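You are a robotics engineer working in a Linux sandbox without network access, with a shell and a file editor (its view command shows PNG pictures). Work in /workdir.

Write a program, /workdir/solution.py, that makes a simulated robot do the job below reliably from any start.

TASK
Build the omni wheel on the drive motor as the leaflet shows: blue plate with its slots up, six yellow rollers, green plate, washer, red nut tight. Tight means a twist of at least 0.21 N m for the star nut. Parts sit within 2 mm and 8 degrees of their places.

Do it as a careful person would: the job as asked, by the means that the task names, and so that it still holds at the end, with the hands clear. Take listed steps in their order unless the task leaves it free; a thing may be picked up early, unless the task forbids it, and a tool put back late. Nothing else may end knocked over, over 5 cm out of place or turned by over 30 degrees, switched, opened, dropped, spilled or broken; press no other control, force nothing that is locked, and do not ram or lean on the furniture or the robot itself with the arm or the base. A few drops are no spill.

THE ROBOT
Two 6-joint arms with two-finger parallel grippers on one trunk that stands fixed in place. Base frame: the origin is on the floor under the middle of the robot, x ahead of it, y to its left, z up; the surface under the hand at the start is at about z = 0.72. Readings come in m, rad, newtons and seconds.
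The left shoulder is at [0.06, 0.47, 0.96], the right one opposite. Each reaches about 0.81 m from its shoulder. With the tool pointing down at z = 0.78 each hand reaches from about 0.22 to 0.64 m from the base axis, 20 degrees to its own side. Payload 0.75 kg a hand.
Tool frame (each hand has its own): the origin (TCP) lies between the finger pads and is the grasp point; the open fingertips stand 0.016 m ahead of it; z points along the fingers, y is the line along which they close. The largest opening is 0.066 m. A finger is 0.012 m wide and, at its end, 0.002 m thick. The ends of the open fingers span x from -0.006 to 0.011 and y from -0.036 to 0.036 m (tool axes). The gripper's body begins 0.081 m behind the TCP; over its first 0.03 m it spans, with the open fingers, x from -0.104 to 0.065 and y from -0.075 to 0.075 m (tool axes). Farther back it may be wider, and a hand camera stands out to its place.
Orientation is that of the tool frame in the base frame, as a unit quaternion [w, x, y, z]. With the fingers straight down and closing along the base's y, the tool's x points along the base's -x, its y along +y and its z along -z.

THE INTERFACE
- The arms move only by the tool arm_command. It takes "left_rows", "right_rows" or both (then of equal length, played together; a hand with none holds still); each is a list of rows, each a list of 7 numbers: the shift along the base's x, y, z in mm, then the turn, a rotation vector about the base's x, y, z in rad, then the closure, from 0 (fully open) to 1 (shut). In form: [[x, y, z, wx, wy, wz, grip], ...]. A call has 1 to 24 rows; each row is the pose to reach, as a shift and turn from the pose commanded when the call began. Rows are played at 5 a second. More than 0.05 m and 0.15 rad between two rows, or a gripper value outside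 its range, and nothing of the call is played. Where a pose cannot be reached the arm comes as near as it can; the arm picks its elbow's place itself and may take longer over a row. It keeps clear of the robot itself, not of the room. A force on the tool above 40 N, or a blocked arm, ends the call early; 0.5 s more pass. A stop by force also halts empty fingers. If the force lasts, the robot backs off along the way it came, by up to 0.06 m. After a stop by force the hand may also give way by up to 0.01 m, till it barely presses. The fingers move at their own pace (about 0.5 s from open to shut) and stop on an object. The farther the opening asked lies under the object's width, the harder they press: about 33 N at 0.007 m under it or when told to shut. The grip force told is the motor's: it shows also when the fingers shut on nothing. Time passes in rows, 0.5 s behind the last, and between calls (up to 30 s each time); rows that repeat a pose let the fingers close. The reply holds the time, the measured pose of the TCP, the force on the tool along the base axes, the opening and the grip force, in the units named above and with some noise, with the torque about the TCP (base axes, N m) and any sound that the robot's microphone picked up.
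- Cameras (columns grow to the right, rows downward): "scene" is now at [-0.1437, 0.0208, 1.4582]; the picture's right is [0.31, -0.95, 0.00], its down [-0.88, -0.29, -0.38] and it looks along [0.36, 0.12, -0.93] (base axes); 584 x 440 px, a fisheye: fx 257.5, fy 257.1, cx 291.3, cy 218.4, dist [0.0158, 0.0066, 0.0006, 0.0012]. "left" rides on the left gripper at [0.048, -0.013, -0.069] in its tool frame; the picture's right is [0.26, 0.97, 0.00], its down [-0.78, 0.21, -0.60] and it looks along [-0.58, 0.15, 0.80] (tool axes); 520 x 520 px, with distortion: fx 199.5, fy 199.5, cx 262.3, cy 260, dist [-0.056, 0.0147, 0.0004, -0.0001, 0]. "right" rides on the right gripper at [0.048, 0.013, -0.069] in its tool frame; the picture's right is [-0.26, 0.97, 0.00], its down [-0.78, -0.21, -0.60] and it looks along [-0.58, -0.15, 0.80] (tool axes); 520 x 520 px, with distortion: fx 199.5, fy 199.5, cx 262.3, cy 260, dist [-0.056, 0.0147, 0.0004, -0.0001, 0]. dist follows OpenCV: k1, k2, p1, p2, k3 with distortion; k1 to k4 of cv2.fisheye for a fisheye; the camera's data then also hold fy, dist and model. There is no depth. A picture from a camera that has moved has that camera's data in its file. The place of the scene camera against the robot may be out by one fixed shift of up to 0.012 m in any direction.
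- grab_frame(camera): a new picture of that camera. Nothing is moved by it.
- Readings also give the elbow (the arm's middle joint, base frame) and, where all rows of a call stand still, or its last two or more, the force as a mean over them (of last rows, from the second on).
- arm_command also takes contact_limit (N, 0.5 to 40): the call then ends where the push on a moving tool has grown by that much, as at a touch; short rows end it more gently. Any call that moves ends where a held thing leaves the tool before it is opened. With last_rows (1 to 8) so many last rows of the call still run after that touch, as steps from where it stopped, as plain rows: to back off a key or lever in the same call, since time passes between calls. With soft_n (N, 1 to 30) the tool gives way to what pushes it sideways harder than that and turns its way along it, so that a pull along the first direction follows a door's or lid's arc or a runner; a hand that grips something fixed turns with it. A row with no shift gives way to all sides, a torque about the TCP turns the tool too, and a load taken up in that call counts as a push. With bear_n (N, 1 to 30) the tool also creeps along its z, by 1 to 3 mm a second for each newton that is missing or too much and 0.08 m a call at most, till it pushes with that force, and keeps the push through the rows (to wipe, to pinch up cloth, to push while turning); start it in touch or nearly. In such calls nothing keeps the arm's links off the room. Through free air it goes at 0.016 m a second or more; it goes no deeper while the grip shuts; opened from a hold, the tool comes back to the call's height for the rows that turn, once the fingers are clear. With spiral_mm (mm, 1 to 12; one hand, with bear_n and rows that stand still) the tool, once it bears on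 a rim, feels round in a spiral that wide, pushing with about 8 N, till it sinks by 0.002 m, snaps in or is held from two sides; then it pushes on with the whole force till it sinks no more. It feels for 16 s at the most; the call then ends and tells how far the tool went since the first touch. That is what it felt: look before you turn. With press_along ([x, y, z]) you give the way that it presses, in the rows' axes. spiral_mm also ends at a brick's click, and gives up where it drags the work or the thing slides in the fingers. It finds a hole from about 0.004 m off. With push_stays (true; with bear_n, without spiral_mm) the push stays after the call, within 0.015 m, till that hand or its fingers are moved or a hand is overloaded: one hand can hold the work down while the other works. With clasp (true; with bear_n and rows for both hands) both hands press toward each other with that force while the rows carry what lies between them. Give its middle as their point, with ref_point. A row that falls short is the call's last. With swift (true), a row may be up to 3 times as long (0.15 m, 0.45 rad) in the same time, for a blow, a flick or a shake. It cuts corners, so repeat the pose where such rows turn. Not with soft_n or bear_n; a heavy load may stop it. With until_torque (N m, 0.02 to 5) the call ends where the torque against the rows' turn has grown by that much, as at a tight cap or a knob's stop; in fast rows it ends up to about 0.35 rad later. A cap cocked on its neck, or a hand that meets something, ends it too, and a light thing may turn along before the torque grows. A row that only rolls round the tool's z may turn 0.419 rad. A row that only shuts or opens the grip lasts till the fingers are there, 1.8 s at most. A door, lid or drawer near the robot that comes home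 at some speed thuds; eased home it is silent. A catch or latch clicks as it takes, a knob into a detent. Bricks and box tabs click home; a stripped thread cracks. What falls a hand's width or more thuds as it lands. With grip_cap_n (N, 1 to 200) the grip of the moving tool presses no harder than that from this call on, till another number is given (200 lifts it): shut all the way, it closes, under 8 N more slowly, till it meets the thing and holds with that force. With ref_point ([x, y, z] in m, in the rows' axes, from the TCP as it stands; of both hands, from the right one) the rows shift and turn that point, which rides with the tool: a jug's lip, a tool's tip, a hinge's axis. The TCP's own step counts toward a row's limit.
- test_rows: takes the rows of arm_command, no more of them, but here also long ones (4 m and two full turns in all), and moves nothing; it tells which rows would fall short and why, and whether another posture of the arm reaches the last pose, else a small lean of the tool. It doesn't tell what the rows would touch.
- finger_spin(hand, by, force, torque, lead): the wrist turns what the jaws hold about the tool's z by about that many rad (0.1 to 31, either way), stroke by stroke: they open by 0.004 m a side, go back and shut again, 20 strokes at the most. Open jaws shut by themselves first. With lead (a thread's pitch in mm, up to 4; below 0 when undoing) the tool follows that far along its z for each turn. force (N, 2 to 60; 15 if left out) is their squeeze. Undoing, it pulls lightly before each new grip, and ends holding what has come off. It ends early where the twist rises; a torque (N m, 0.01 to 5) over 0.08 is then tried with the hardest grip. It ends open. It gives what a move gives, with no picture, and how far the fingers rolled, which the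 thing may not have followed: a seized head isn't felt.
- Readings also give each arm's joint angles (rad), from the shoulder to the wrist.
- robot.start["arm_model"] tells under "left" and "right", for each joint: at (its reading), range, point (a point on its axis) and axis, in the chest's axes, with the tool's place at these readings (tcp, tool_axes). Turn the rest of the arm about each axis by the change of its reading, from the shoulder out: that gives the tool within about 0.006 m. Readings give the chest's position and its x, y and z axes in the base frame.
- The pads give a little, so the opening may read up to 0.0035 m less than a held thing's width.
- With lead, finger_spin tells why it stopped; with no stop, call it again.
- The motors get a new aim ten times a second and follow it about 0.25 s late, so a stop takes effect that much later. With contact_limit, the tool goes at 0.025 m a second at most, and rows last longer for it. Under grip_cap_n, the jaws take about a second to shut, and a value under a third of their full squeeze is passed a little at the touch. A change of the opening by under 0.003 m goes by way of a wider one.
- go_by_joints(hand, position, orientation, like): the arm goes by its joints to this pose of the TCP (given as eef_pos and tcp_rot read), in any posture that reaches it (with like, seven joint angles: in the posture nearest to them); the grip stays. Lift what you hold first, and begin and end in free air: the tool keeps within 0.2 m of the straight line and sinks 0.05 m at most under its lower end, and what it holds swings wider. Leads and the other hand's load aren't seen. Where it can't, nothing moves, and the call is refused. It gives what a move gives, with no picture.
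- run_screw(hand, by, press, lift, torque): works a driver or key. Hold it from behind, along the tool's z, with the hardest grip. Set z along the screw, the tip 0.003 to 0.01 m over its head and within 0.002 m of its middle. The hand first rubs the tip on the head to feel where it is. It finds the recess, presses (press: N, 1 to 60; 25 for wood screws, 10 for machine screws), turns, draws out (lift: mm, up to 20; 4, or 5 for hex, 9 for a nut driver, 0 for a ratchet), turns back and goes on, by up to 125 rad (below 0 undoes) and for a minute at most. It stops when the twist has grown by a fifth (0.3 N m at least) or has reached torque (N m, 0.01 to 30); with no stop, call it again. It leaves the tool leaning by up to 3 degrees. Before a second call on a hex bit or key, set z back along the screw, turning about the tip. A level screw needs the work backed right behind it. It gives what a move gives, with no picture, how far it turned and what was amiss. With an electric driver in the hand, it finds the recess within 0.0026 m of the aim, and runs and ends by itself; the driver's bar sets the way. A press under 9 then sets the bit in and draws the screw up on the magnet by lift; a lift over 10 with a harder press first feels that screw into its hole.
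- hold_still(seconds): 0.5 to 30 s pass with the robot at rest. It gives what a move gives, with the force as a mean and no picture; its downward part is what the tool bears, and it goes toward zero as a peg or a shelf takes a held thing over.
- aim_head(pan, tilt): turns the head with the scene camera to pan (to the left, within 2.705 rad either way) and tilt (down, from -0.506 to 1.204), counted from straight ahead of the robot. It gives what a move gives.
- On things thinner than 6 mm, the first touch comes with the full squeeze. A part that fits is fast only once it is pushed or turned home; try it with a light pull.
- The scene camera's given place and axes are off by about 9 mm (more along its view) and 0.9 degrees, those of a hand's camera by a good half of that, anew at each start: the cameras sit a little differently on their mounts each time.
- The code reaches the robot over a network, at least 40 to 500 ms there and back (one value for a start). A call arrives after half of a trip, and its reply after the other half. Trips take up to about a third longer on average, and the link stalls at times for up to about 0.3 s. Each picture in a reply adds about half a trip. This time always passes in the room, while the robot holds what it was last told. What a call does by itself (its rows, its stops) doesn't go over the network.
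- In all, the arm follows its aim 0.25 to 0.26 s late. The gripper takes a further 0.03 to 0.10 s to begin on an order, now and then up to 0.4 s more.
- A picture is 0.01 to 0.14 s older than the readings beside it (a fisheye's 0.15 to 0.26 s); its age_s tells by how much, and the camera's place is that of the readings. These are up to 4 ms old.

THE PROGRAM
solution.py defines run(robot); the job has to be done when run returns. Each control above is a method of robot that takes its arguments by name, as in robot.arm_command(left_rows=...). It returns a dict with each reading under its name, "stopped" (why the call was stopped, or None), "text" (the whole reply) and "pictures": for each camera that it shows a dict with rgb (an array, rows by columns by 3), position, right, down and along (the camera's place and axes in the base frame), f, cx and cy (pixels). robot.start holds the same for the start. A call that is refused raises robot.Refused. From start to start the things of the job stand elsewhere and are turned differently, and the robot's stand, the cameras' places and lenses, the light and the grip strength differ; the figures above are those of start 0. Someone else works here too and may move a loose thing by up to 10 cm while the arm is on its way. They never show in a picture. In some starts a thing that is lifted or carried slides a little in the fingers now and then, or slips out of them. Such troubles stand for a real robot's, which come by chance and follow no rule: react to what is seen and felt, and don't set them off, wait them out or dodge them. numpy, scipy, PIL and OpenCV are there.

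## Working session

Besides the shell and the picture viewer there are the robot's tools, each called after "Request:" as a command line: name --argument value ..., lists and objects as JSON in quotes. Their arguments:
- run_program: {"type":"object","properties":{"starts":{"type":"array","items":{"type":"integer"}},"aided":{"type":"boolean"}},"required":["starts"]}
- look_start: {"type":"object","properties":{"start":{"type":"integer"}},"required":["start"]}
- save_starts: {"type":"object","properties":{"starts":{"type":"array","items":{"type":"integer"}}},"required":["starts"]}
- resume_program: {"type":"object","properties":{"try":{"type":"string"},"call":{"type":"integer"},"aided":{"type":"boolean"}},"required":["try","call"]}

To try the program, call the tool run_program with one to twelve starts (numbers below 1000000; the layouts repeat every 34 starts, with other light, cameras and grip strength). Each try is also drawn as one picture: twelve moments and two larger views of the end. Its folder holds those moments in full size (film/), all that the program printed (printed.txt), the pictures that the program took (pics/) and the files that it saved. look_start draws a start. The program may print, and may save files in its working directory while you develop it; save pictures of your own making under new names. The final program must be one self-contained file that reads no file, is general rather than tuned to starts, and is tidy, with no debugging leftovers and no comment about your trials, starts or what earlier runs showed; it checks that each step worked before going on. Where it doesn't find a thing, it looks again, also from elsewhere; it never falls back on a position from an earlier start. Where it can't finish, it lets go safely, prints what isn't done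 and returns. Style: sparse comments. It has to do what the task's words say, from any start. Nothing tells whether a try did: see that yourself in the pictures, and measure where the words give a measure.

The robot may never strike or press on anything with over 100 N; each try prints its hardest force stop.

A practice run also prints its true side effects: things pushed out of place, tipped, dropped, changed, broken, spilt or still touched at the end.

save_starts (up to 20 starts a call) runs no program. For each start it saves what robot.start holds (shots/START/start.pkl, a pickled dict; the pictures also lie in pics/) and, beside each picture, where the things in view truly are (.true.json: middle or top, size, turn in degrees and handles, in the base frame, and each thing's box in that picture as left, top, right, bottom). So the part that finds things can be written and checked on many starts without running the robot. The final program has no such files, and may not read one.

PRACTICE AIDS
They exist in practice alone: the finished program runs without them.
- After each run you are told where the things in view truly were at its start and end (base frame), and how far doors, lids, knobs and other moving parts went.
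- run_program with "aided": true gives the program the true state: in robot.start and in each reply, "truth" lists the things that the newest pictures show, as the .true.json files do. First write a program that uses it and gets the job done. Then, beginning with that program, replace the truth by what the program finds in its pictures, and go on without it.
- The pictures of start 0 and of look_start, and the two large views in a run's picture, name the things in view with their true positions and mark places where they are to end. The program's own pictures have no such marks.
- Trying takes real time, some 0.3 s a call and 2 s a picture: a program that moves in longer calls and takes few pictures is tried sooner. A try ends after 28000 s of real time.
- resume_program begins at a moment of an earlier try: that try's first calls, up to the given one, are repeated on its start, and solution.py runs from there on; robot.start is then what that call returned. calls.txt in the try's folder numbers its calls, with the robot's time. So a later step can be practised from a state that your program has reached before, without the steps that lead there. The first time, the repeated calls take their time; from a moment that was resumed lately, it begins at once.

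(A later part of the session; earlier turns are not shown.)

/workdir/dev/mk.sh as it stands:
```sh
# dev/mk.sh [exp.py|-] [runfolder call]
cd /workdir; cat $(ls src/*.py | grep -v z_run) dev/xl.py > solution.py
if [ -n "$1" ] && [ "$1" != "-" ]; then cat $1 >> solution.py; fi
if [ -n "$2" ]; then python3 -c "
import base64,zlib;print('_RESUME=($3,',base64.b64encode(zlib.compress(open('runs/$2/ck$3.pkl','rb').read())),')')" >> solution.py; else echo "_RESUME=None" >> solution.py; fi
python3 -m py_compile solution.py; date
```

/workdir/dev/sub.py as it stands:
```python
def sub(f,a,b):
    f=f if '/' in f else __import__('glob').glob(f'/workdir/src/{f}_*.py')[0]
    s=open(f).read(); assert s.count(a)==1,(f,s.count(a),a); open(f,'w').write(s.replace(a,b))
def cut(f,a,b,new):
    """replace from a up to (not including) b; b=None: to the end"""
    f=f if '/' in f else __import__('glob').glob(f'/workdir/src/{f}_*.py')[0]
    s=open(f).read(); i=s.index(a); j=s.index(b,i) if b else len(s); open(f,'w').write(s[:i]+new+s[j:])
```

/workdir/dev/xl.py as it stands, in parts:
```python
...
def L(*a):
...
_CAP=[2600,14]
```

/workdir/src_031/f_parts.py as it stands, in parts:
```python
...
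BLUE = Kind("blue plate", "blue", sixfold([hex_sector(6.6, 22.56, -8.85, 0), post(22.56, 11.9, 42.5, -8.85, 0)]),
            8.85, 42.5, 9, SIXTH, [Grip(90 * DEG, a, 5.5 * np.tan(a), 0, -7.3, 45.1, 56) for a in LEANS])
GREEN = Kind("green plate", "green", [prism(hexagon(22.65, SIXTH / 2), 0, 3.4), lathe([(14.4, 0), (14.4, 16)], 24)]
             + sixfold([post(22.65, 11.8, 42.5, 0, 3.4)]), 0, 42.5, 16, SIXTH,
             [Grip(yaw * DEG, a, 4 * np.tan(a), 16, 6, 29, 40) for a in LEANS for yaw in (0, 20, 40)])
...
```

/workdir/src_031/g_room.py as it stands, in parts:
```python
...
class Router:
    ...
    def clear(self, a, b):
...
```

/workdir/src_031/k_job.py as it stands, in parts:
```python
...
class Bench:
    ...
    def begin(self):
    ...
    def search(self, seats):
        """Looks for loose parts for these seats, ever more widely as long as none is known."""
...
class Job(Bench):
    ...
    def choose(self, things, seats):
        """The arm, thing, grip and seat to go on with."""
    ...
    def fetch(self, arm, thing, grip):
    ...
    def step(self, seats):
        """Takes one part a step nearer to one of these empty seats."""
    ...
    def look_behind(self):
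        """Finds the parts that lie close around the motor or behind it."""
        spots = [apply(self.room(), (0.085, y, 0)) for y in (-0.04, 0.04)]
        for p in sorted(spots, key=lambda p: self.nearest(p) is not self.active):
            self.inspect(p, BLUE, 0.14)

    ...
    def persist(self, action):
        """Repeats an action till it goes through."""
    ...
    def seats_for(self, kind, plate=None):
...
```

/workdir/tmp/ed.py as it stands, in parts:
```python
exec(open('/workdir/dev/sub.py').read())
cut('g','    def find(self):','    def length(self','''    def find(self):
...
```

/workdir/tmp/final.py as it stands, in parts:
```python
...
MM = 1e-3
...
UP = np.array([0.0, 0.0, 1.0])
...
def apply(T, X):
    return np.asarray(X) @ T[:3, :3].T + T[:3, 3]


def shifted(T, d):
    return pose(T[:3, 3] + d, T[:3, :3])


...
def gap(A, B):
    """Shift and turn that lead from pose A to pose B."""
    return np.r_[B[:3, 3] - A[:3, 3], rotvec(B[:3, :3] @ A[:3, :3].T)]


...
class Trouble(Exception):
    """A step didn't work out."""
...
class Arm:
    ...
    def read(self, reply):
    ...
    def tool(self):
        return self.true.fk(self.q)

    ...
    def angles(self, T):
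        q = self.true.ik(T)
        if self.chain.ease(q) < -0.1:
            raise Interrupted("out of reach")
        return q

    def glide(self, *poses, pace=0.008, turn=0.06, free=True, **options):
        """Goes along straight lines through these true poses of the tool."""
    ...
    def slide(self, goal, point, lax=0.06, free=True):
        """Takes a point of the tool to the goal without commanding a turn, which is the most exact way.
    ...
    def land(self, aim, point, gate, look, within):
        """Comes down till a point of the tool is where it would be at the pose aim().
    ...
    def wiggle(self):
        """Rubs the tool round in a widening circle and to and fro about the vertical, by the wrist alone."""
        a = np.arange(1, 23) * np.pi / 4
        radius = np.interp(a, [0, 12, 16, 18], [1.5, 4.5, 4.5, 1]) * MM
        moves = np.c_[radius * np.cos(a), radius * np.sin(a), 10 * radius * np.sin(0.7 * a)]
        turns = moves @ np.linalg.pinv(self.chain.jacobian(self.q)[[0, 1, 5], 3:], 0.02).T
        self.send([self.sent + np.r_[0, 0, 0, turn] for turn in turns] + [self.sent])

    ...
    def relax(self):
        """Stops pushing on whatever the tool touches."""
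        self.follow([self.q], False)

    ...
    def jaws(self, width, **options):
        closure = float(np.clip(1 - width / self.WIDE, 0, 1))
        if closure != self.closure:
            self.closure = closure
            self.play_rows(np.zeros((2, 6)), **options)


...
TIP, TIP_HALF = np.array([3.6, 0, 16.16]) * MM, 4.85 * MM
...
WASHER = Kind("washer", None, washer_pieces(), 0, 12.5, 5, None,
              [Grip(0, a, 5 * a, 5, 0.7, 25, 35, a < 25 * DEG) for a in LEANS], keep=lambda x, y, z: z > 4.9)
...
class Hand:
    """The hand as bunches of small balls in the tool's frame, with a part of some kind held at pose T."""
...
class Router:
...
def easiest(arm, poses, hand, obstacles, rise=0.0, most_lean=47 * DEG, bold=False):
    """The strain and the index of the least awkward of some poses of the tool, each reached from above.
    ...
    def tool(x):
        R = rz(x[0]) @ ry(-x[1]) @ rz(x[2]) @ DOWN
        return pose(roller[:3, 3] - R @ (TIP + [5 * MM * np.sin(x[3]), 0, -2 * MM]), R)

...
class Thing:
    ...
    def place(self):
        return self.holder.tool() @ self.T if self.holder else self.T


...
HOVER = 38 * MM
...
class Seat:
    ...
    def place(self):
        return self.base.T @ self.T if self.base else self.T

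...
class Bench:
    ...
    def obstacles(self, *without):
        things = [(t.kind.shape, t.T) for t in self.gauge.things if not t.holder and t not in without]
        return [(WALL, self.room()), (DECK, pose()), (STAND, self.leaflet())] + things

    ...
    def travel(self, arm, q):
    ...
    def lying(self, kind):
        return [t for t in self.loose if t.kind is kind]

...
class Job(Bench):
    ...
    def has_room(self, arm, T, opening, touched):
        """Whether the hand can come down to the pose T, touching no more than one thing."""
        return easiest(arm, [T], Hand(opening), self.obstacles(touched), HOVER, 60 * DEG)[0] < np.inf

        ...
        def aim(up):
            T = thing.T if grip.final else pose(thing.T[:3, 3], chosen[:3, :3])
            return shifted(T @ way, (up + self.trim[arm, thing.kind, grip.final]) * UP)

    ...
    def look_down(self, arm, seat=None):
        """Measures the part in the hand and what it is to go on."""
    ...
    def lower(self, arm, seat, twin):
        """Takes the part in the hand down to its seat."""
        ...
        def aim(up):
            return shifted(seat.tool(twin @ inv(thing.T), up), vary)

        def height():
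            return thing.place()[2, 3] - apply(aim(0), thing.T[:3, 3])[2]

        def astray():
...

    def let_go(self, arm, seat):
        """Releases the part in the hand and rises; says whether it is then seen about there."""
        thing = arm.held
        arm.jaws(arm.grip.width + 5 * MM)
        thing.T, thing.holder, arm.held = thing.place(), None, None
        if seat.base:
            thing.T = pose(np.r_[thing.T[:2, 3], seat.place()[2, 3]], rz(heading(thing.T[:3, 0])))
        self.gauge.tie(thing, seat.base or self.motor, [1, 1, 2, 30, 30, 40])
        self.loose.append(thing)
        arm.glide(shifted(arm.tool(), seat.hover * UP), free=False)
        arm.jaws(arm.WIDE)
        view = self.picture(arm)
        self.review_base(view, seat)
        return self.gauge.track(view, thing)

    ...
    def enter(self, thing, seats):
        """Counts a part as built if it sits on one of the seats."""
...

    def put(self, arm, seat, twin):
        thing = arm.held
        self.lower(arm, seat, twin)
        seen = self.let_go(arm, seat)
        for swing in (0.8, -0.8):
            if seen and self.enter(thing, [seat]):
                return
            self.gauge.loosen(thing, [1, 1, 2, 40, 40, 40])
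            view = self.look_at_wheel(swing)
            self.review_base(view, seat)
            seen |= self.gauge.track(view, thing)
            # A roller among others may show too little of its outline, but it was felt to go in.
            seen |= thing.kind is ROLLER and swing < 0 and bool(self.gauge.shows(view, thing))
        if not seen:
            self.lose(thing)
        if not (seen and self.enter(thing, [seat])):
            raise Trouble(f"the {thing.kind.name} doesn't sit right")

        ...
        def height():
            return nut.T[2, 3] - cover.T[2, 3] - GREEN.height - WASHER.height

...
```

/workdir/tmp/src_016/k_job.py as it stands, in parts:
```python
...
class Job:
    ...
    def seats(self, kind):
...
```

```bash
cd /workdir; cat src/i_scene.py; ls dev
```

```text
# ---------------------------------------------------------------- finding things

LEAFLET = Shape([box((0, -210, 0), (1, 210, 300))], 4 * MM, creases=True)
# Coloured drawings on the leaflet: mm to the right of its middle, and up from its lower edge.
DRAWINGS = {"blue": [(-49, 216), (-18, 254)],
            "yellow": [(87, 254), (-194, 26), (-111, 26), (177, 60), (117, 60)],
            "green": [(152, 218), (186, 251), (-153, 22), (48, 95)],
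            "red": [(-16, 123), (-51, 91), (48, 113), (147, 60)]}
BESIDE_LEAFLET = np.array([-0.087, -0.288, 0])


def find_leaflet(view):
    """The pose on the table under the leaflet's middle, and a score for it from 0 to 1."""
    spots = [(cv2.GaussianBlur(cv2.dilate(view.colour(name), np.ones((3, 3))), (0, 0), 1.5),
              apply(LEAFLET_FACE, np.array([(0, -u, v) for u, v in at]) * MM)) for name, at in DRAWINGS.items()]
    grid = np.meshgrid(np.arange(0.3, 0.85, 0.008), np.arange(-0.5, 0.9, 0.008), [TABLE])
    feet = np.stack(grid, -1).reshape(-1, 1, 3)
    best = (0.0, None)
    for yaw in np.arange(-12, 13, 3) * DEG:
        score = sum(np.sqrt(view.sample(image, view.pixels(feet + at @ rz(yaw).T))).mean(1) for image, at in spots) / 4
        best = max(best, (score.max(), pose(feet[score.argmax(), 0], rz(yaw))), key=lambda b: b[0])
    score, leaflet = best
    if leaflet is None:
        return None, 0.0
    T = inv(view.T) @ leaflet @ LEAFLET_FACE
    back = np.kron(np.eye(2), view.T[:3, :3].T)
    firm = back @ np.diag(np.array([0.03, 0.02, 0.02, 0.012, 0.012, 0.05]) ** -2) @ back.T
    leaflet = view.T @ fit_shape(view, LEAFLET, T, None, (), (T, firm), (5, 4, 3, 2, 2)).T @ inv(LEAFLET_FACE)
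    return pose(leaflet[:3, 3], rz(heading(leaflet[:3, 0]))), score


def place_leaflet(views, T):
    """Shifts and turns the leaflet on the table till its edges lie on those in the hands' pictures."""
    corners = np.array([(0, -210, 300), (0, -210, 0), (0, 210, 0), (0, 210, 300)]) * MM
    rim = np.vstack([np.linspace(a, b, 32)[1:-1] for a, b in zip(corners, corners[1:])])
    outward = np.repeat([[0, -1, 0], [0, 0, -1], [0, 1, 0]], 30, 0)
    for step, count in ((3 * MM, 9), (1 * MM, 3)):
        X = apply(LEAFLET_FACE, rim + outward * np.array([-1.8, -0.6, 0.6, 1.8])[:, None, None] * max(step, 2 * MM))
        shifts = np.mgrid[-count:count + 1, -count:count + 1, 0:1].reshape(3, -1).T * step
        tries = []
        for a in np.arange(-count, count + 1) * step / 0.24:
            turned, score = T @ pose(R=rz(a)), 0
            for view in views:
                P = apply(inv(view.T), apply(turned, X) + shifts[:, None, None])
                uv = view.project(P)
                c = np.log(view.sample(view.rgb, uv) + 20)
                seen = (view.inside(uv) & (P[..., 2] > 0.03) & (c.mean(-1) > np.log(60))).all(1)
                inner, outer = c[:, :2], c[:, 2:]
                rise = np.linalg.norm((inner - outer).mean(1), axis=-1) - np.linalg.norm(np.ptp(inner, axis=1), axis=-1)
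                score = score + (np.clip(rise, 0, 0.2) * seen).sum(1)
            tries.append((score.max(), shifted(turned, shifts[score.argmax()])))
        T = max(tries, key=lambda t: t[0])[1]
    return T


def find_motor(view, leaflet):
    """The motor's place in the head's picture."""
    near = apply(leaflet, BESIDE_LEAFLET)
    _, T = max((slide_outline(view, MOTOR.shape, inv(view.T) @ pose(near, rz(a * DEG)), None, (), 16)
                for a in range(-8, 9, 4)), key=lambda t: t[0])
    return view.on_level(view.pixels(apply(view.T @ T, 0.03 * UP)), TABLE + 0.03) - 0.03 * UP


def on_table(room, X, margin=0.0):
    x, y = np.moveaxis(apply(inv(room), X)[..., :2], -1, 0)
    return (x > TABLE_X[0] + margin) & (x < TABLE_X[1] - margin) & (y > TABLE_Y[0] + margin) & (y < TABLE_Y[1] - margin)


def bare_table(view, room):
    """Points on the table, and how far each lies from anything else that the picture shows."""
    step = 4 * MM
    x, y = np.meshgrid(np.arange(*TABLE_X, step), np.arange(*TABLE_Y, step))
    X = apply(room, np.dstack([x, y, 0 * x]))
    c = np.log(view.sample(view.rgb, view.pixels(X)) + 15)
    c -= np.median(c, (0, 1))
    light = c.mean(-1)
    bare = (np.ptp(c, axis=-1) < 0.17) & (np.abs(light) < 0.6) & (np.hypot(*np.gradient(light)) < 0.06)
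    return X.reshape(-1, 3), step * ndimage.distance_transform_edt(np.pad(bare, 1))[1:-1, 1:-1].ravel()


def in_view(view, X, covers, behind=0.004):
    """Which points are seen past all covers, these being shapes and their poses in the base frame."""
    X, ok = apply(inv(view.T), X), np.ones(len(X), bool)
    for shape, T in covers:
        ok[ok] = shape.reach_from_camera(inv(view.T) @ T, unit(X[ok])) > np.linalg.norm(X[ok], axis=1) + behind
    return ok


def sightings(view, kind, room, covers, strength=0.45):
    """Middles of the patches of a part's colour that lie on the table, the most like it first."""
    level = TABLE + kind.height / 2 + 0.004
    image = view.colour(kind.colour)
    v, u = np.nonzero(image > strength)
    rays = view.rays(np.c_[u, v])
    X = view.on_level(np.c_[u, v], level)
    ok = on_table(room, X, -0.03)
    ok[ok] = in_view(view, X[ok], covers)
    mask = np.zeros(image.shape, np.uint8)
    mask[v[ok], u[ok]] = 1
    labels = ndimage.label(cv2.dilate(mask, np.ones((3, 3))))[0][v[ok], u[ok]]
    X, found = X[ok], []
    # Each pixel's share of the area as seen from the front.
    area = ((X - view.T[:3, 3]) ** 2).sum(1) / view.f.prod() * (1 if view.fisheye else rays[ok, 2] ** 3)
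    whole = min(1.7 * kind.radius ** 2, 2600 * MM ** 2)
    for label in np.unique(labels):
        points, size = X[labels == label], area[labels == label].sum() / whole
        if size < 0.15:
            continue
        count = int(np.clip(round(size + 0.1), 1, 6)) if kind is ROLLER else 1
        along = np.linalg.svd(points - points.mean(0), full_matrices=False)[2][0]
        for part in np.array_split(points[np.argsort(points @ along)], count):
            found.append((abs(np.log(size / count)), part.mean(0)))
    return [p for _, p in sorted(found, key=lambda f: f[0])]


def plastic(view, uv):
    return sum(view.sample(view.colour(name), uv) for name in HUES)


def wheel_sightings(view, kind, room, covers):
    """The place on top of the wheel, if any, that has a patch of a part's colour."""
    x, y = np.mgrid[-44:45:2, -44:45:2].reshape(2, -1) * MM
    X = apply(room, np.c_[x, y, np.full(len(x), 0.1)])
    uv = view.pixels(X)
    like = view.sample(view.colour(kind.colour), uv) if kind.colour else 1 - plastic(view, uv)
    like = like * (np.hypot(x, y) < 0.043) * in_view(view, X, covers, 0.1)
    score = ndimage.gaussian_filter(like.reshape(45, 45), 4, mode="constant").ravel()
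    return [X[score.argmax()]] if score.max() > 0.3 else []


def is_washer(view, T, facing_by):
    """Whether a ring at pose T, in the camera's frame, shows its face that much and isn't one of the coloured parts."""
    uv = view.project(apply(T, prism(ring(8.6, 24), 5, 5)))
    return -unit(T[:3, 3]) @ T[:3, 2] > facing_by and plastic(view, uv).mean() < 0.25


def is_wooden(view, T):
    """Whether a ring like the washer at pose T has the colour of the wooden holder around it."""
    def warmth(radius, z):
        c = view.sample(view.balanced(), view.pixels(apply(T, prism(ring(radius, 24), z, z))))
        return (c[:, 0] - c[:, 2]) / (c.max(1) + 12)

    return np.median(warmth(8.6, 5)) > max(0.18, np.percentile(warmth(19, 0), 70) - 0.03)


def washer_sightings(view, room, covers):
    """Places on the table where the picture shows a ring of the washer's size, the clearest first."""
    step, found = 0.8 * MM, []
    g = np.arange(-0.16, 0.16, step)
    x, y = np.meshgrid(g[200 - 22:200 + 23], g[200 - 22:200 + 23])
    r = np.hypot(x, y)
    rings = [np.exp(-0.5 * ((r - radius) / (0.6 * MM)) ** 2) for radius in (WASHER.radius, 4.6 * MM)]
    rings = [(w / w.sum() * np.exp(-2j * np.arctan2(y, x))).astype(np.complex64) for w in rings]
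    for level in TABLE + np.array([5, 15, 24]) * MM:
        X = view.on_level(view.size * [0.5, 0.38], level) + np.dstack([*np.meshgrid(g, g), np.zeros((len(g),) * 2)])
        uv = view.pixels(X)
        image = cv2.GaussianBlur(np.log(view.sample(view.rgb, uv) + 30), (0, 0), 0.9)
        dy, dx = np.gradient(image, axis=(0, 1))
        # Edge directions doubled, so that dark on light counts as light on dark does.
        edges = ((dx + 1j * dy) ** 2).sum(-1)
        edges = (edges / (np.abs(edges) + 0.04 ** 2)).astype(np.complex64)
        outer, inner = (cv2.filter2D(edges.real, -1, w.real) - cv2.filter2D(edges.imag, -1, w.imag) for w in rings)
        coloured = cv2.filter2D(plastic(view, uv), -1, (r < 0.011) / (r < 0.011).sum())
        score = np.minimum(outer, inner) * view.inside(uv, 10) * on_table(room, X) * (coloured < 0.3)
        peaks = np.argwhere((score == ndimage.maximum_filter(score, 25)) & (score > 0.2))
        found += [(score[i, j] + outer[i, j], X[i, j] - WASHER.height / 2 * UP) for i, j in peaks
                  if in_view(view, X[i, j][None], covers, -0.02)[0]]
    return [p for _, p in sorted(found, key=lambda f: -f[0])[:4]]


ba8.py
bias.py
calls.py
cam.py
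close.py
downs.py
exp008.py
fake.py
final.py
hard.py
hard2.py
lib.py
log.sh
mclimb.py
mk.sh
par.sh
parts.py
plan.py
reach.py
stat.py
sub.py
tunetest.py
why.py
xl.py
xlib.py
```

```bash
cd /workdir; python3 - <<'E'
exec(open('dev/sub.py').read())
cut('k','''        def height():
            return thing.place()[2, 3] - apply(aim(0), thing.T[:3, 3])[2]
''','''    def let_go(self''','''        def height(up):
            return up + thing.place()[2, 3] - apply(aim(up), thing.T[:3, 3])[2]

        def astray():
            return seat.base and np.linalg.norm((thing.place()[:3, 3] - apply(aim(0), thing.T[:3, 3]))[:2]) > 5 * MM

        def look():
            self.look_down(arm, seat)
            turned = np.linalg.norm(gap(planned, thing.T)[3:]) > 0.15
            if turned and not self.has_room(arm, aim(0), arm.opening, seat.base):
                raise Trouble(f"the {thing.kind.name} has turned in the fingers")

        self.travel(arm, arm.angles(aim(seat.hover)))
        look()
        seat.tries += 1
        arm.land(lambda: aim(seat.stages[0]), thing.T[:3, 3], 8, look, (0.65 if seat.base else 2) * MM)
        for up in seat.stages[1:]:
            enough = max(up + 2.5 * MM, seat.slack) if up > seat.stages[-1] else seat.slack
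            level = max(up, 0)
            for push in range(3):
                arm.slide(apply(aim(up), thing.T[:3, 3]), thing.T[:3, 3], 0.2, False)
                if seat.base and not astray() and height(level) > (enough if push else max(enough, up + 3.5 * MM)):
                    L("wiggle", height(level) / MM)
                    arm.wiggle()
                    L("wiggled", height(level) / MM)
                if height(level) < enough or astray() or (push and height(level) > up + 3.5 * MM):
                    break
            if height(level) > enough or astray():
                L("down", height(level) / MM)
                arm.relax()
                raise Trouble(f"the {thing.kind.name} doesn't go down")
        L("down", height(level) / MM)

''')
sub('k','''    def put(self, arm, seat, twin):
        thing = arm.held
        self.lower(arm, seat, twin)
        seen = self.let_go(arm, seat)
        for swing in (0.8, -0.8):
            if seen and self.enter(thing, [seat]):
                return
''','''    def tap(self, arm, seat, gripped):
        """Presses down on both sides of the shaft, which frees a washer that has cocked about the line it was gripped on."""
        hand = Hand(15 * MM)
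        poses = [seat.tool(twin @ grip.T, 10 * MM) for grip in WASHER.grips for twin in seat.twins]
        poses = [T for T in poses if abs(T[:3, 1] @ gripped) < 0.8]
        _, i = easiest(arm, poses, hand, self.obstacles(*self.lying(WASHER)), HOVER)
        if i is not None:
            arm.jaws(15 * MM)
            self.travel(arm, arm.angles(shifted(poses[i], HOVER * UP)))
            arm.land(lambda: shifted(poses[i], 20 * MM * UP), TIP, 4, lambda: None, 1.5 * MM)
            arm.slide(apply(poses[i], TIP), TIP, 0.2, False)
            arm.glide(shifted(poses[i], HOVER * UP), free=False)

    def put(self, arm, seat, twin):
        thing = arm.held
        self.lower(arm, seat, twin)
        gripped = arm.tool()[:3, 1]
        seen = self.let_go(arm, seat)
        for swing in (0.8, -0.8):
            if seen and self.enter(thing, [seat]):
                return
            if thing.kind is WASHER and swing < 0 and not seen:
                self.tap(arm, seat, gripped)
''')
E
python3 dev/final.py tmp/final.py; cat dev/exp008.py | head -30
```

```text
once: ['run']
undefined: set()
long: [2133] lines 2442
def main(robot):
    T=truth(robot.start['truth']); A=Arm(robot,'right'); B=Arm(robot,'left'); rng=np.random.default_rng(1)
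    for a in (A,B):
        a.jump(a.chain.fk(a.q+[0,-0.15,0.12,0,0.03,0])); a.swing(a.chain.ik(pose([0.27,a.chain.shoulder[1],1.0],facing(0))))
    robot.aim_head(pan=0,tilt=0.9); r=robot.grab_frame(camera='scene'); T=truth(r['truth']); _SHOTS.append(dict(cam='scene',tag='scene',pic=r['pictures']['scene'],truth=r['truth']))
    l=T['wheel leaflet'][0]; S=pose([*l['centre'][:2],0.72],rz((l['yaw']+90)*DEG)); M=S@pose([-0.085,-0.287,0])
    blocks=room_blocks(S)+[drum(M,20,0,130,0.025),box(S,(-900,-900,-100),(900,900,30),0.015)]
    for b in blocks[:3]: b.margin+=0.012
    tool=hand_points(0.066)
    def go(a,G):
        q=a.chain.ik(G)
        if a.chain.ease(q)<0 or clearance(arm_points(a.chain,q,tool),blocks)<0: return False
        w=route(a.chain,a.q,q,tool,blocks)
        if w is None: L('no route'); return False
        P=[];p=a.q
        for x in w: P+=a.divide(p,x,0.035) if np.abs(p-x).max()>1e-3 else []; p=x
        a.follow(P,rest=False); return True
    def views(a,name,p,specs):
        az=heading(p-a.chain.shoulder); n=0
        for roll,lean,side,d,off in specs:
            for k in range(12):
                R=facing(az,lean+0.08*(k//2),side*(1-k/14))@rz(roll); G=pose(p-R@[off,0,d+0.008*(k%2)+0.003*k],R)
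                if go(a,G): shot(robot,a,name); n+=1; break
        L(name,a.name,n,a.reply['clock'])
    a=A; P=np.array([0.35,-0.15,0.92]); go(a,pose(P,facing(heading(P-a.chain.shoulder),0.35))); q0=a.sent.copy(); D=[]
    def rec(mode,rows): a.send(rows); D.append(np.r_[mode,a.reply['clock'],rows[-1],a.q])
    sg=np.array([1,1,-1,1,1,1.]); w=np.array([6,12,9,13,4,4])*1e-3
    x=q0+sg*0.03; rec(-1,[x]*4)
    for mode,st in enumerate((1.3e-3,4e-3,12e-3)):
        for i in range(12): x=x+sg*st*(1+0.3*rng.uniform(-1,1,6)); rec(mode,[x]*3)
```

```bash
cd /workdir; python3 - <<'E'
exec(open('dev/sub.py').read())
sub('k','''"""Presses down on both sides of the shaft, which frees a washer that has cocked about the line it was gripped on."""''','''"""Presses down on both sides of the shaft, to free a washer that has cocked about the line of its grip."""''')
E
cat > dev/expw.py <<'E'
def main(job):
    job.begin(); job.look_behind()
    for kind in (BLUE,GREEN,WASHER):
        job.seats+=job.seats_for(kind,job.seats and job.seats[0].part)
        while job.seats[-1].part is None: job.persist(lambda:job.step(job.seats[-1:]))
    seat=job.seats[-1]; stages,slack=seat.stages,seat.slack
    for tries,rough in ((4,0),(5,0),(1,1),(2,1),(4,1),(5,1)):
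        w=seat.part; seat.part=None; job.loose.append(w); job.setbacks.clear()
        def take():
            if job.active and job.active.held: return
            job.search([seat]); arm,thing,grip,job.plan=job.choose(job.lying(WASHER),[seat]); L('plan',arm.name,thing,WASHER.grips.index(grip),0); job.fetch(arm,thing,grip)
        job.persist(take)
        L('TRIAL',tries,rough); seat.tries=tries
        def go():
            if rough and not job.fails: seat.stages,seat.slack=stages[::2],0.012
            try: job.step([seat])
            finally: seat.stages,seat.slack=stages,slack; seat.tries=0
        while seat.part is None: job.persist(go)
        if _REC[0].n>520: break
    job.persist(job.withdraw)
_CAP[1]=25
E
sh dev/mk.sh dev/expw.py
```

```text
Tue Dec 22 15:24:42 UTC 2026
```

Request:
run_program --starts '[155,156,147,154,35,73,24,27]' --aided true

```text
start 155: the program ran to its end; ended at 859 s after 499 calls; force stops 0; side effects: none; picture: runs/032_start155/film.png
truly, at the start (base frame, m): slotted plate middle [0.503, -0.211, 0.742], turned -88.0 degrees; wheel roller middle [0.372, 0.096, 0.73], turned -154.0 degrees; wheel roller middle [0.451, -0.023, 0.73], turned 9.0 degrees; wheel roller middle [0.392, -0.007, 0.73], turned 104.0 degrees; wheel roller middle [0.494, 0.304, 0.73], turned -85.0 degrees; wheel roller middle [0.424, -0.01, 0.73], turned -171.0 degrees; cover plate middle [0.639, -0.195, 0.728], turned -123.0 degrees; thick washer middle [0.491, -0.295, 0.741], turned -98.0 degrees; star nut middle [0.677, -0.33, 0.732], turned 162.0 degrees; plate holder middle [0.499, -0.24, 0.731], turned -98.0 degrees; roller holder middle [0.453, 0.12, 0.726], turned -89.0 degrees; wheel leaflet middle [0.631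, 0.194, 0.853], turned -93.0 degrees
truly, at the end (base frame, m): slotted plate middle [0.55, -0.085, 0.805], turned -90.0 degrees; wheel roller middle [0.451, -0.023, 0.73], turned 9.0 degrees; wheel roller middle [0.494, 0.304, 0.73], turned -85.0 degrees; cover plate middle [0.55, -0.085, 0.818], turned -89.0 degrees; star nut middle [0.677, -0.33, 0.732], turned 162.0 degrees; wheel leaflet middle [0.631, 0.194, 0.853], turned -93.0 degrees; roller holder middle [0.453, 0.12, 0.726], turned -89.0 degrees; plate holder middle [0.499, -0.24, 0.731], turned -98.0 degrees
<run_path>.Hopeless: no washer is to be seen
real 1417 sim 858 calls 499 troubles 11

start 156: the program ran to its end; ended at 804 s after 399 calls; force stops 0; side effects: none; picture: runs/032_start156/film.png
truly, at the start (base frame, m): slotted plate middle [0.418, -0.165, 0.742], turned -73.0 degrees; wheel roller middle [0.426, 0.122, 0.73], turned 32.0 degrees; wheel roller middle [0.426, 0.241, 0.74], turned -126.0 degrees; wheel roller middle [0.416, 0.053, 0.73], turned -13.0 degrees; wheel roller middle [0.313, 0.146, 0.731], turned 120.0 degrees; wheel roller middle [0.464, -0.102, 0.73], turned 174.0 degrees; wheel roller middle [0.338, 0.085, 0.73], turned -61.0 degrees; cover plate middle [0.56, -0.184, 0.728], turned 122.0 degrees; thick washer middle [0.428, -0.25, 0.741], turned -83.0 degrees; star nut middle [0.364, -0.038, 0.732], turned 66.0 degrees; plate holder middle [0.422, -0.195, 0.731], turned -83.0 degrees; roller holder middle [0.404, 0.239, 0.726], turned -85.0 degrees; wheel leaflet middle [0.578, 0.308, 0.853], turned -93.0 degrees
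truly, at the end (base frame, m): slotted plate middle [0.5, 0.015, 0.805], turned 29.0 degrees; wheel roller middle [0.426, 0.241, 0.74], turned -126.0 degrees; cover plate middle [0.5, 0.015, 0.818], turned 149.0 degrees; star nut middle [0.364, -0.038, 0.732], turned 66.0 degrees; wheel leaflet middle [0.578, 0.308, 0.853], turned -93.0 degrees; roller holder middle [0.404, 0.239, 0.726], turned -85.0 degrees; plate holder middle [0.419, -0.198, 0.731], turned -82.0 degrees
<run_path>.Hopeless: no washer is to be seen
real 1187 sim 803 calls 399 troubles 7

start 147: the program ran to its end; ended at 700 s after 461 calls; force stops 0; side effects: none; picture: runs/032_start147/film.png
truly, at the start (base frame, m): slotted plate middle [0.372, -0.16, 0.742], turned -81.0 degrees; wheel roller middle [0.538, -0.1, 0.73], turned 24.0 degrees; wheel roller middle [0.371, -0.085, 0.731], turned 120.0 degrees; wheel roller middle [0.4, 0.093, 0.73], turned 33.0 degrees; wheel roller middle [0.34, 0.352, 0.73], turned -81.0 degrees; wheel roller middle [0.599, -0.047, 0.73], turned -60.0 degrees; wheel roller middle [0.313, 0.018, 0.731], turned 3.0 degrees; cover plate middle [0.542, -0.242, 0.728], turned 171.0 degrees; thick washer middle [0.37, -0.245, 0.741], turned -91.0 degrees; star nut middle [0.299, -0.043, 0.732], turned -118.0 degrees; roller holder middle [0.315, 0.17, 0.726], turned -89.0 degrees; wheel leaflet middle [0.539, 0.253, 0.853], turned -92.0 degrees; plate holder middle [0.371, -0.19, 0.731], turned -91.0 degrees
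truly, at the end (base frame, m): slotted plate middle [0.45, -0.035, 0.805], turned -150.0 degrees; wheel roller middle [0.538, -0.1, 0.73], turned 24.0 degrees; wheel roller middle [0.371, -0.085, 0.731], turned 120.0 degrees; wheel roller middle [0.4, 0.093, 0.73], turned 33.0 degrees; wheel roller middle [0.34, 0.352, 0.73], turned -81.0 degrees; wheel roller middle [0.599, -0.047, 0.73], turned -60.0 degrees; wheel roller middle [0.313, 0.018, 0.731], turned 3.0 degrees; cover plate middle [0.45, -0.035, 0.818], turned -151.0 degrees; thick washer middle [0.45, -0.035, 0.828], turned -157.0 degrees; star nut middle [0.299, -0.043, 0.732], turned -118.0 degrees; wheel leaflet middle [0.539, 0.253, 0.853], turned -92.0 degrees; roller holder middle [0.315, 0.17, 0.726], turned -89.0 degrees; plate holder middle [0.371, -0.19, 0.731], turned -91.0 degrees
real 1197 sim 700 calls 461 troubles 7

start 154: the program ran to its end; ended at 668 s after 433 calls; force stops 0; side effects: none; picture: runs/032_start154/film.png
truly, at the start (base frame, m): slotted plate middle [0.384, -0.109, 0.742], turned -90.0 degrees; wheel roller middle [0.34, -0.002, 0.73], turned -163.0 degrees; wheel roller middle [0.32, 0.064, 0.73], turned 148.0 degrees; wheel roller middle [0.371, 0.322, 0.73], turned 155.0 degrees; wheel roller middle [0.384, 0.077, 0.73], turned -56.0 degrees; wheel roller middle [0.274, 0.116, 0.73], turned 67.0 degrees; wheel roller middle [0.271, 0.276, 0.73], turned -132.0 degrees; cover plate middle [0.535, -0.115, 0.728], turned 129.0 degrees; thick washer middle [0.369, -0.192, 0.741], turned -100.0 degrees; star nut middle [0.531, -0.26, 0.732], turned -68.0 degrees; roller holder middle [0.355, 0.2, 0.726], turned -90.0 degrees; wheel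 leaflet middle [0.54, 0.305, 0.853], turned -90.0 degrees; plate holder middle [0.379, -0.138, 0.731], turned -100.0 degrees
truly, at the end (base frame, m): slotted plate middle [0.45, 0.015, 0.805], turned -150.0 degrees; wheel roller middle [0.34, -0.002, 0.73], turned -163.0 degrees; wheel roller middle [0.32, 0.064, 0.73], turned 148.0 degrees; wheel roller middle [0.371, 0.322, 0.73], turned 155.0 degrees; wheel roller middle [0.384, 0.077, 0.73], turned -56.0 degrees; wheel roller middle [0.274, 0.116, 0.73], turned 67.0 degrees; wheel roller middle [0.271, 0.276, 0.73], turned -132.0 degrees; cover plate middle [0.45, 0.015, 0.818], turned 150.0 degrees; thick washer middle [0.45, 0.015, 0.828], turned -112.0 degrees; star nut middle [0.531, -0.26, 0.732], turned -68.0 degrees; wheel leaflet middle [0.54, 0.305, 0.853], turned -90.0 degrees; roller holder middle [0.355, 0.2, 0.726], turned -90.0 degrees; plate holder middle [0.378, -0.138, 0.731], turned -100.0 degrees
real 1134 sim 668 calls 433 troubles 7

start 35: the program ran to its end; ended at 847 s after 538 calls; force stops 0; side effects: none; picture: runs/032_start35/film.png
truly, at the start (base frame, m): slotted plate middle [0.479, -0.117, 0.742], turned -75.0 degrees; wheel roller middle [0.434, 0.333, 0.73], turned 33.0 degrees; wheel roller middle [0.625, -0.077, 0.73], turned -155.0 degrees; wheel roller middle [0.391, 0.048, 0.73], turned 55.0 degrees; wheel roller middle [0.323, 0.166, 0.73], turned -111.0 degrees; wheel roller middle [0.393, -0.07, 0.73], turned -128.0 degrees; cover plate middle [0.611, -0.207, 0.728], turned -79.0 degrees; thick washer middle [0.487, -0.202, 0.741], turned -85.0 degrees; star nut middle [0.388, -0.199, 0.732], turned 152.0 degrees; plate holder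 middle [0.482, -0.147, 0.731], turned -85.0 degrees; roller holder middle [0.405, 0.2, 0.726], turned -90.0 degrees; wheel leaflet middle [0.588, 0.308, 0.853], turned -93.0 degrees
truly, at the end (base frame, m): slotted plate middle [0.5, 0.015, 0.805], turned -90.0 degrees; wheel roller middle [0.561, 0.024, 0.733], turned -175.0 degrees; wheel roller middle [0.625, -0.077, 0.73], turned -155.0 degrees; wheel roller middle [0.393, -0.07, 0.73], turned -128.0 degrees; cover plate middle [0.5, 0.015, 0.818], turned -28.0 degrees; thick washer middle [0.5, 0.015, 0.828], turned -100.0 degrees; star nut middle [0.388, -0.199, 0.732], turned 152.0 degrees; wheel leaflet middle [0.588, 0.308, 0.853], turned -93.0 degrees; roller holder middle [0.405, 0.2, 0.726], turned -90.0 degrees
real 1381 sim 846 calls 538 troubles 12

start 73: the program ran to its end; ended at 900 s after 546 calls; force stops 0; side effects: none; picture: runs/032_start73/film.png
truly, at the start (base frame, m): slotted plate middle [0.426, -0.153, 0.742], turned -101.0 degrees; wheel roller middle [0.419, -0.011, 0.73], turned -112.0 degrees; wheel roller middle [0.352, 0.008, 0.73], turned 110.0 degrees; wheel roller middle [0.382, 0.328, 0.73], turned -121.0 degrees; wheel roller middle [0.321, 0.193, 0.73], turned 63.0 degrees; wheel roller middle [0.353, 0.069, 0.73], turned -79.0 degrees; wheel roller middle [0.405, 0.044, 0.73], turned 77.0 degrees; cover plate middle [0.597, -0.193, 0.728], turned 73.0 degrees; thick washer middle [0.395, -0.232, 0.741], turned -111.0 degrees; star nut middle [0.602, -0.02, 0.732], turned -172.0 degrees; roller holder middle [0.405, 0.2, 0.726], turned -90.0 degrees; plate holder middle [0.415, -0.18, 0.731], turned -111.0 degrees; wheel leaflet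 middle [0.591, 0.308, 0.853], turned -89.0 degrees
truly, at the end (base frame, m): slotted plate middle [0.5, 0.015, 0.805], turned -150.0 degrees; wheel roller middle [0.419, -0.011, 0.73], turned -112.0 degrees; cover plate middle [0.5, 0.015, 0.818], turned 90.0 degrees; thick washer middle [0.5, 0.015, 0.828], turned 63.0 degrees; star nut middle [0.602, -0.02, 0.732], turned -172.0 degrees; wheel leaflet middle [0.591, 0.308, 0.853], turned -89.0 degrees; roller holder middle [0.405, 0.2, 0.726], turned -90.0 degrees; plate holder middle [0.414, -0.181, 0.731], turned -111.0 degrees
real 1533 sim 900 calls 546 troubles 8

start 24: the program ran to its end; ended at 884 s after 529 calls; force stops 0; side effects: none; picture: runs/032_start24/film.png
truly, at the start (base frame, m): slotted plate middle [0.444, -0.048, 0.742], turned -92.0 degrees; wheel roller middle [0.361, 0.416, 0.73], turned -40.0 degrees; wheel roller middle [0.378, 0.062, 0.73], turned -121.0 degrees; wheel roller middle [0.336, -0.038, 0.73], turned -166.0 degrees; wheel roller middle [0.41, 0.135, 0.73], turned 143.0 degrees; wheel roller middle [0.444, 0.37, 0.73], turned 168.0 degrees; wheel roller middle [0.34, -0.178, 0.73], turned 103.0 degrees; cover plate middle [0.597, -0.118, 0.728], turned 179.0 degrees; thick washer middle [0.427, -0.131, 0.741], turned -102.0 degrees; star nut middle [0.605, -0.225, 0.732], turned 49.0 degrees; roller holder middle [0.405, 0.25, 0.726], turned -90.0 degrees; plate holder middle [0.438, -0.078, 0.731], turned -102.0 degrees; wheel leaflet middle [0.585, 0.343, 0.853], turned -90.0 degrees
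truly, at the end (base frame, m): slotted plate middle [0.5, 0.065, 0.805], turned -90.0 degrees; wheel roller middle [0.34, -0.178, 0.73], turned 103.0 degrees; cover plate middle [0.5, 0.065, 0.818], turned -150.0 degrees; thick washer middle [0.5, 0.065, 0.828], turned -45.0 degrees; star nut middle [0.605, -0.225, 0.732], turned 49.0 degrees; roller holder middle [0.405, 0.25, 0.726], turned -90.0 degrees; wheel leaflet middle [0.585, 0.343, 0.853], turned -90.0 degrees
real 1457 sim 884 calls 529 troubles 4

start 27: the program ran to its end; ended at 642 s after 443 calls; force stops 0; side effects: none; picture: runs/032_start27/film.png
truly, at the start (base frame, m): slotted plate middle [0.381, -0.156, 0.742], turned -84.0 degrees; wheel roller middle [0.392, 0.33, 0.73], turned -9.0 degrees; wheel roller middle [0.324, 0.177, 0.73], turned -45.0 degrees; wheel roller middle [0.459, -0.019, 0.738], turned -91.0 degrees; wheel roller middle [0.477, 0.248, 0.731], turned 148.0 degrees; wheel roller middle [0.408, -0.009, 0.73], turned -49.0 degrees; wheel roller middle [0.376, 0.266, 0.731], turned -150.0 degrees; cover plate middle [0.526, -0.186, 0.728], turned -10.0 degrees; thick washer middle [0.375, -0.241, 0.741], turned -94.0 degrees; star nut middle [0.621, -0.133, 0.732], turned 143.0 degrees; roller holder middle [0.405, 0.15, 0.726], turned -90.0 degrees; wheel leaflet middle [0.591, 0.255, 0.853], turned -90.0 degrees; plate holder middle [0.379, -0.186, 0.731], turned -94.0 degrees
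truly, at the end (base frame, m): slotted plate middle [0.5, -0.035, 0.805], turned -150.0 degrees; wheel roller middle [0.459, -0.019, 0.738], turned -91.0 degrees; cover plate middle [0.5, -0.035, 0.818], turned -30.0 degrees; star nut middle [0.621, -0.133, 0.732], turned 143.0 degrees; plate holder middle [0.375, -0.19, 0.731], turned -94.0 degrees; wheel leaflet middle [0.591, 0.255, 0.853], turned -90.0 degrees; roller holder middle [0.405, 0.15, 0.726], turned -90.0 degrees
real 1074 sim 641 calls 443 troubles 8
```

```bash
cd /workdir; cat > tmp/w3.py <<'E'
import glob,re,sys,numpy as np
for f in sorted(glob.glob(f'/workdir/runs/{sys.argv[1]}_*/log.txt')):
    print('==',f[14:-8]); out=[]; on=False; held=None; g=np.zeros(3)
    for l in open(f):
        m=re.search(r'sits.*green plate.*err \[([^\]]*)\]',l)
        if m: g=np.array(eval(m[1]))
        m=re.search(r'plan (\w+) washer@.* tilt \d+ (\d+) (\w+)$',l)
        if m: out.append(f'|{m[1][0]}{m[2]}'); on=True
        if not on: continue
        n=l.split()[0]
        if 'TRIAL' in l: print('  ',*out); out=[n+' '+l.split('TRIAL')[1].strip()+':']
        m=re.search(r'held \[([^\]]*)\] washer@\[([^\]]*)\].* tilt ([\d.]+) \| err \[([^\]]*)\].*tilt (\d+)',l)
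        if m: held=f'rel{(np.array(eval(m[4]))-g).round(1).tolist()}t{float(m[3]):.0f}/{m[5]}'.replace(' ','')
        m=re.search(r'(wiggle|wiggled|down) (-?[\d.]+)',l)
        if m:
            out.append((f'@{n} {held} ' if held else '')+{'wiggle':'w','wiggled':'>','down':'D'}[m[1]]+f'{float(m[2]):.1f}'); held=None
        m=re.search(r' trouble (.*)',l)
        if m: out.append(f'!{n}:'+m[1].replace('the washer ','').replace("doesn't",'no')[:22].replace(' ','_'))
        m=re.search(r' sits (\[[^\]]*\])',l)
        if m: out.append('sits'+str(eval(m[1])[:3]).replace(' ',''))
        if 'STOPPED' in l: out.append('STOP '+l.split('hand):')[1][:25])
    print('  ',*out)
E
python3 tmp/w3.py 032
```

```text
== 032_start147
   |r3 @139 rel[-0.1,0.5,-0.3]t1/2 D2.9 sits[-0.2,-0.8,0.1] |r3
   157 4 0: @165 rel[-1.6,-2.1,2.0]t0/1 w18.6 >12.4 D12.4 !167:no_go_down !171:can't_be_made_out_in_t !174:can't_be_made_out_in_t @185 rel[3.9,2.9,2.7]t0/54 D-0.0 !189:has_to_be_gripped_anew |r0 @215 rel[-0.4,-1.1,-0.8]t0/29 D3.1 sits[-0.3,-0.1,0.6] |r3
   231 5 0: @240 rel[-1.6,-1.8,2.0]t0/1 D3.0 sits[-1.3,-1.3,2.0] |r3
   256 1 1: @264 rel[-1.9,-1.8,1.8]t0/1 D13.0 !265:no_go_down !269:can't_be_made_out_in_t @286 rel[-1.8,-3.4,0.2]t1/24 w16.3 >17.2 D17.2 !288:no_go_down @299 rel[2.5,-2.3,2.0]t14/40 D1.2 !303:has_to_be_gripped_anew |r3 @339 rel[-0.5,0.3,0.5]t0/1 D1.6 sits[-1.9,-0.3,1.4] |r3
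   355 2 1: @363 rel[-2.2,-2.3,2.4]t0/1 w16.6 >11.6 D11.6 sits[-0.5,0.2,-0.6] |r3
   388 4 1: @397 rel[-2.3,-1.3,2.1]t0/2 D16.5 !398:no_go_down @422 rel[-1.9,-0.9,-0.4]t0/1 w16.7 >7.8 D2.5 sits[-1.5,-0.0,-0.8] |r3
   444 5 1: @452 rel[-2.5,-4.0,3.8]t0/1 w17.7 >14.4 w14.2 >7.4 D7.4 sits[-1.3,-1.5,2.1]
== 032_start154
   |l3 !156:the_grip_on_failed |r4 !172:the_grip_on_failed |l0 !192:the_grip_on_failed |r3
   207 4 0: @217 rel[-1.2,-0.1,0.7]t0/0 w17.1 >17.7 D16.8 !220:no_go_down !224:has_turned_in_the_fing @234 rel[2.7,-0.9,-3.5]t0/11 D-0.6 !238:has_to_be_gripped_anew |r4 @260 rel[1.1,0.1,0.1]t0/0 D0.4 !264:has_to_be_gripped_anew |r0 @289 rel[-0.7,0.4,-1.0]t1/1 D2.8 sits[0.4,1.1,-0.4] |l0
   308 5 0: @323 rel[0.1,1.0,-0.8]t1/0 w16.8 >13.5 w11.6 >7.2 D4.9 sits[0.5,-0.1,1.1] |l0
   343 1 1: @351 rel[0.3,0.7,-1.2]t0/1 D4.6 sits[-0.2,0.2,-0.6] |l0
   367 2 1: @376 rel[0.4,0.8,-1.2]t0/1 w14.8 >0.6 D0.6 sits[0.9,0.4,0.2] |l0
   393 4 1: @401 rel[0.5,0.8,-0.4]t1/0 D4.8 sits[-0.3,0.0,-0.9] |l0
   417 5 1: @426 rel[-0.1,0.7,-0.9]t0/1 w15.7 >8.0 D8.0 sits[0.5,-0.2,0.6]
== 032_start155
   |r0 @121 rel[-0.6,-0.2,-0.1]t1/2 D3.0 sits[-0.1,0.5,-0.2] |r4 !142:the_grip_on_failed |r0
   161 4 0: @177 rel[-0.5,-0.9,0.1]t0/1 D3.9 sits[-1.0,-0.6,-0.7] |r4 !197:the_grip_on_failed |r0
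   214 5 0: @224 rel[-0.3,-0.2,0.0]t0/2 w16.2 >15.5 D15.5 !226:no_go_down @239 rel[-0.7,-0.8,0.2]t1/18 w7.1 >1.3 D1.3 sits[-0.2,-0.4,-0.1] |r4
   257 1 1: @265 rel[-0.5,-0.8,2.0]t0/1 w16.6 >14.5 D14.5 !267:no_go_down !271:can't_be_made_out_in_t !274:can't_be_made_out_in_t !278:has_turned_in_the_fing @289 rel[0.9,-2.6,-2.5]t14/15 D-2.4 !293:has_to_be_gripped_anew |r0 @322 rel[0.3,-0.5,2.1]t0/2 D4.8 sits[-0.2,0.6,0.8] |r4
   342 2 1: @352 rel[-0.5,0.1,2.7]t0/0 w14.9 >11.2 D11.2 sits[0.3,0.8,-1.1] |r4 !368:the_grip_on_failed |r0 !388:the_grip_on_failed |r3Traceback (most recent call last):
  File "/workdir/tmp/w3.py", line 10, in <module>
    n=l.split()[0]
      ~~~~~~~~~^^^
IndexError: list index out of range
```

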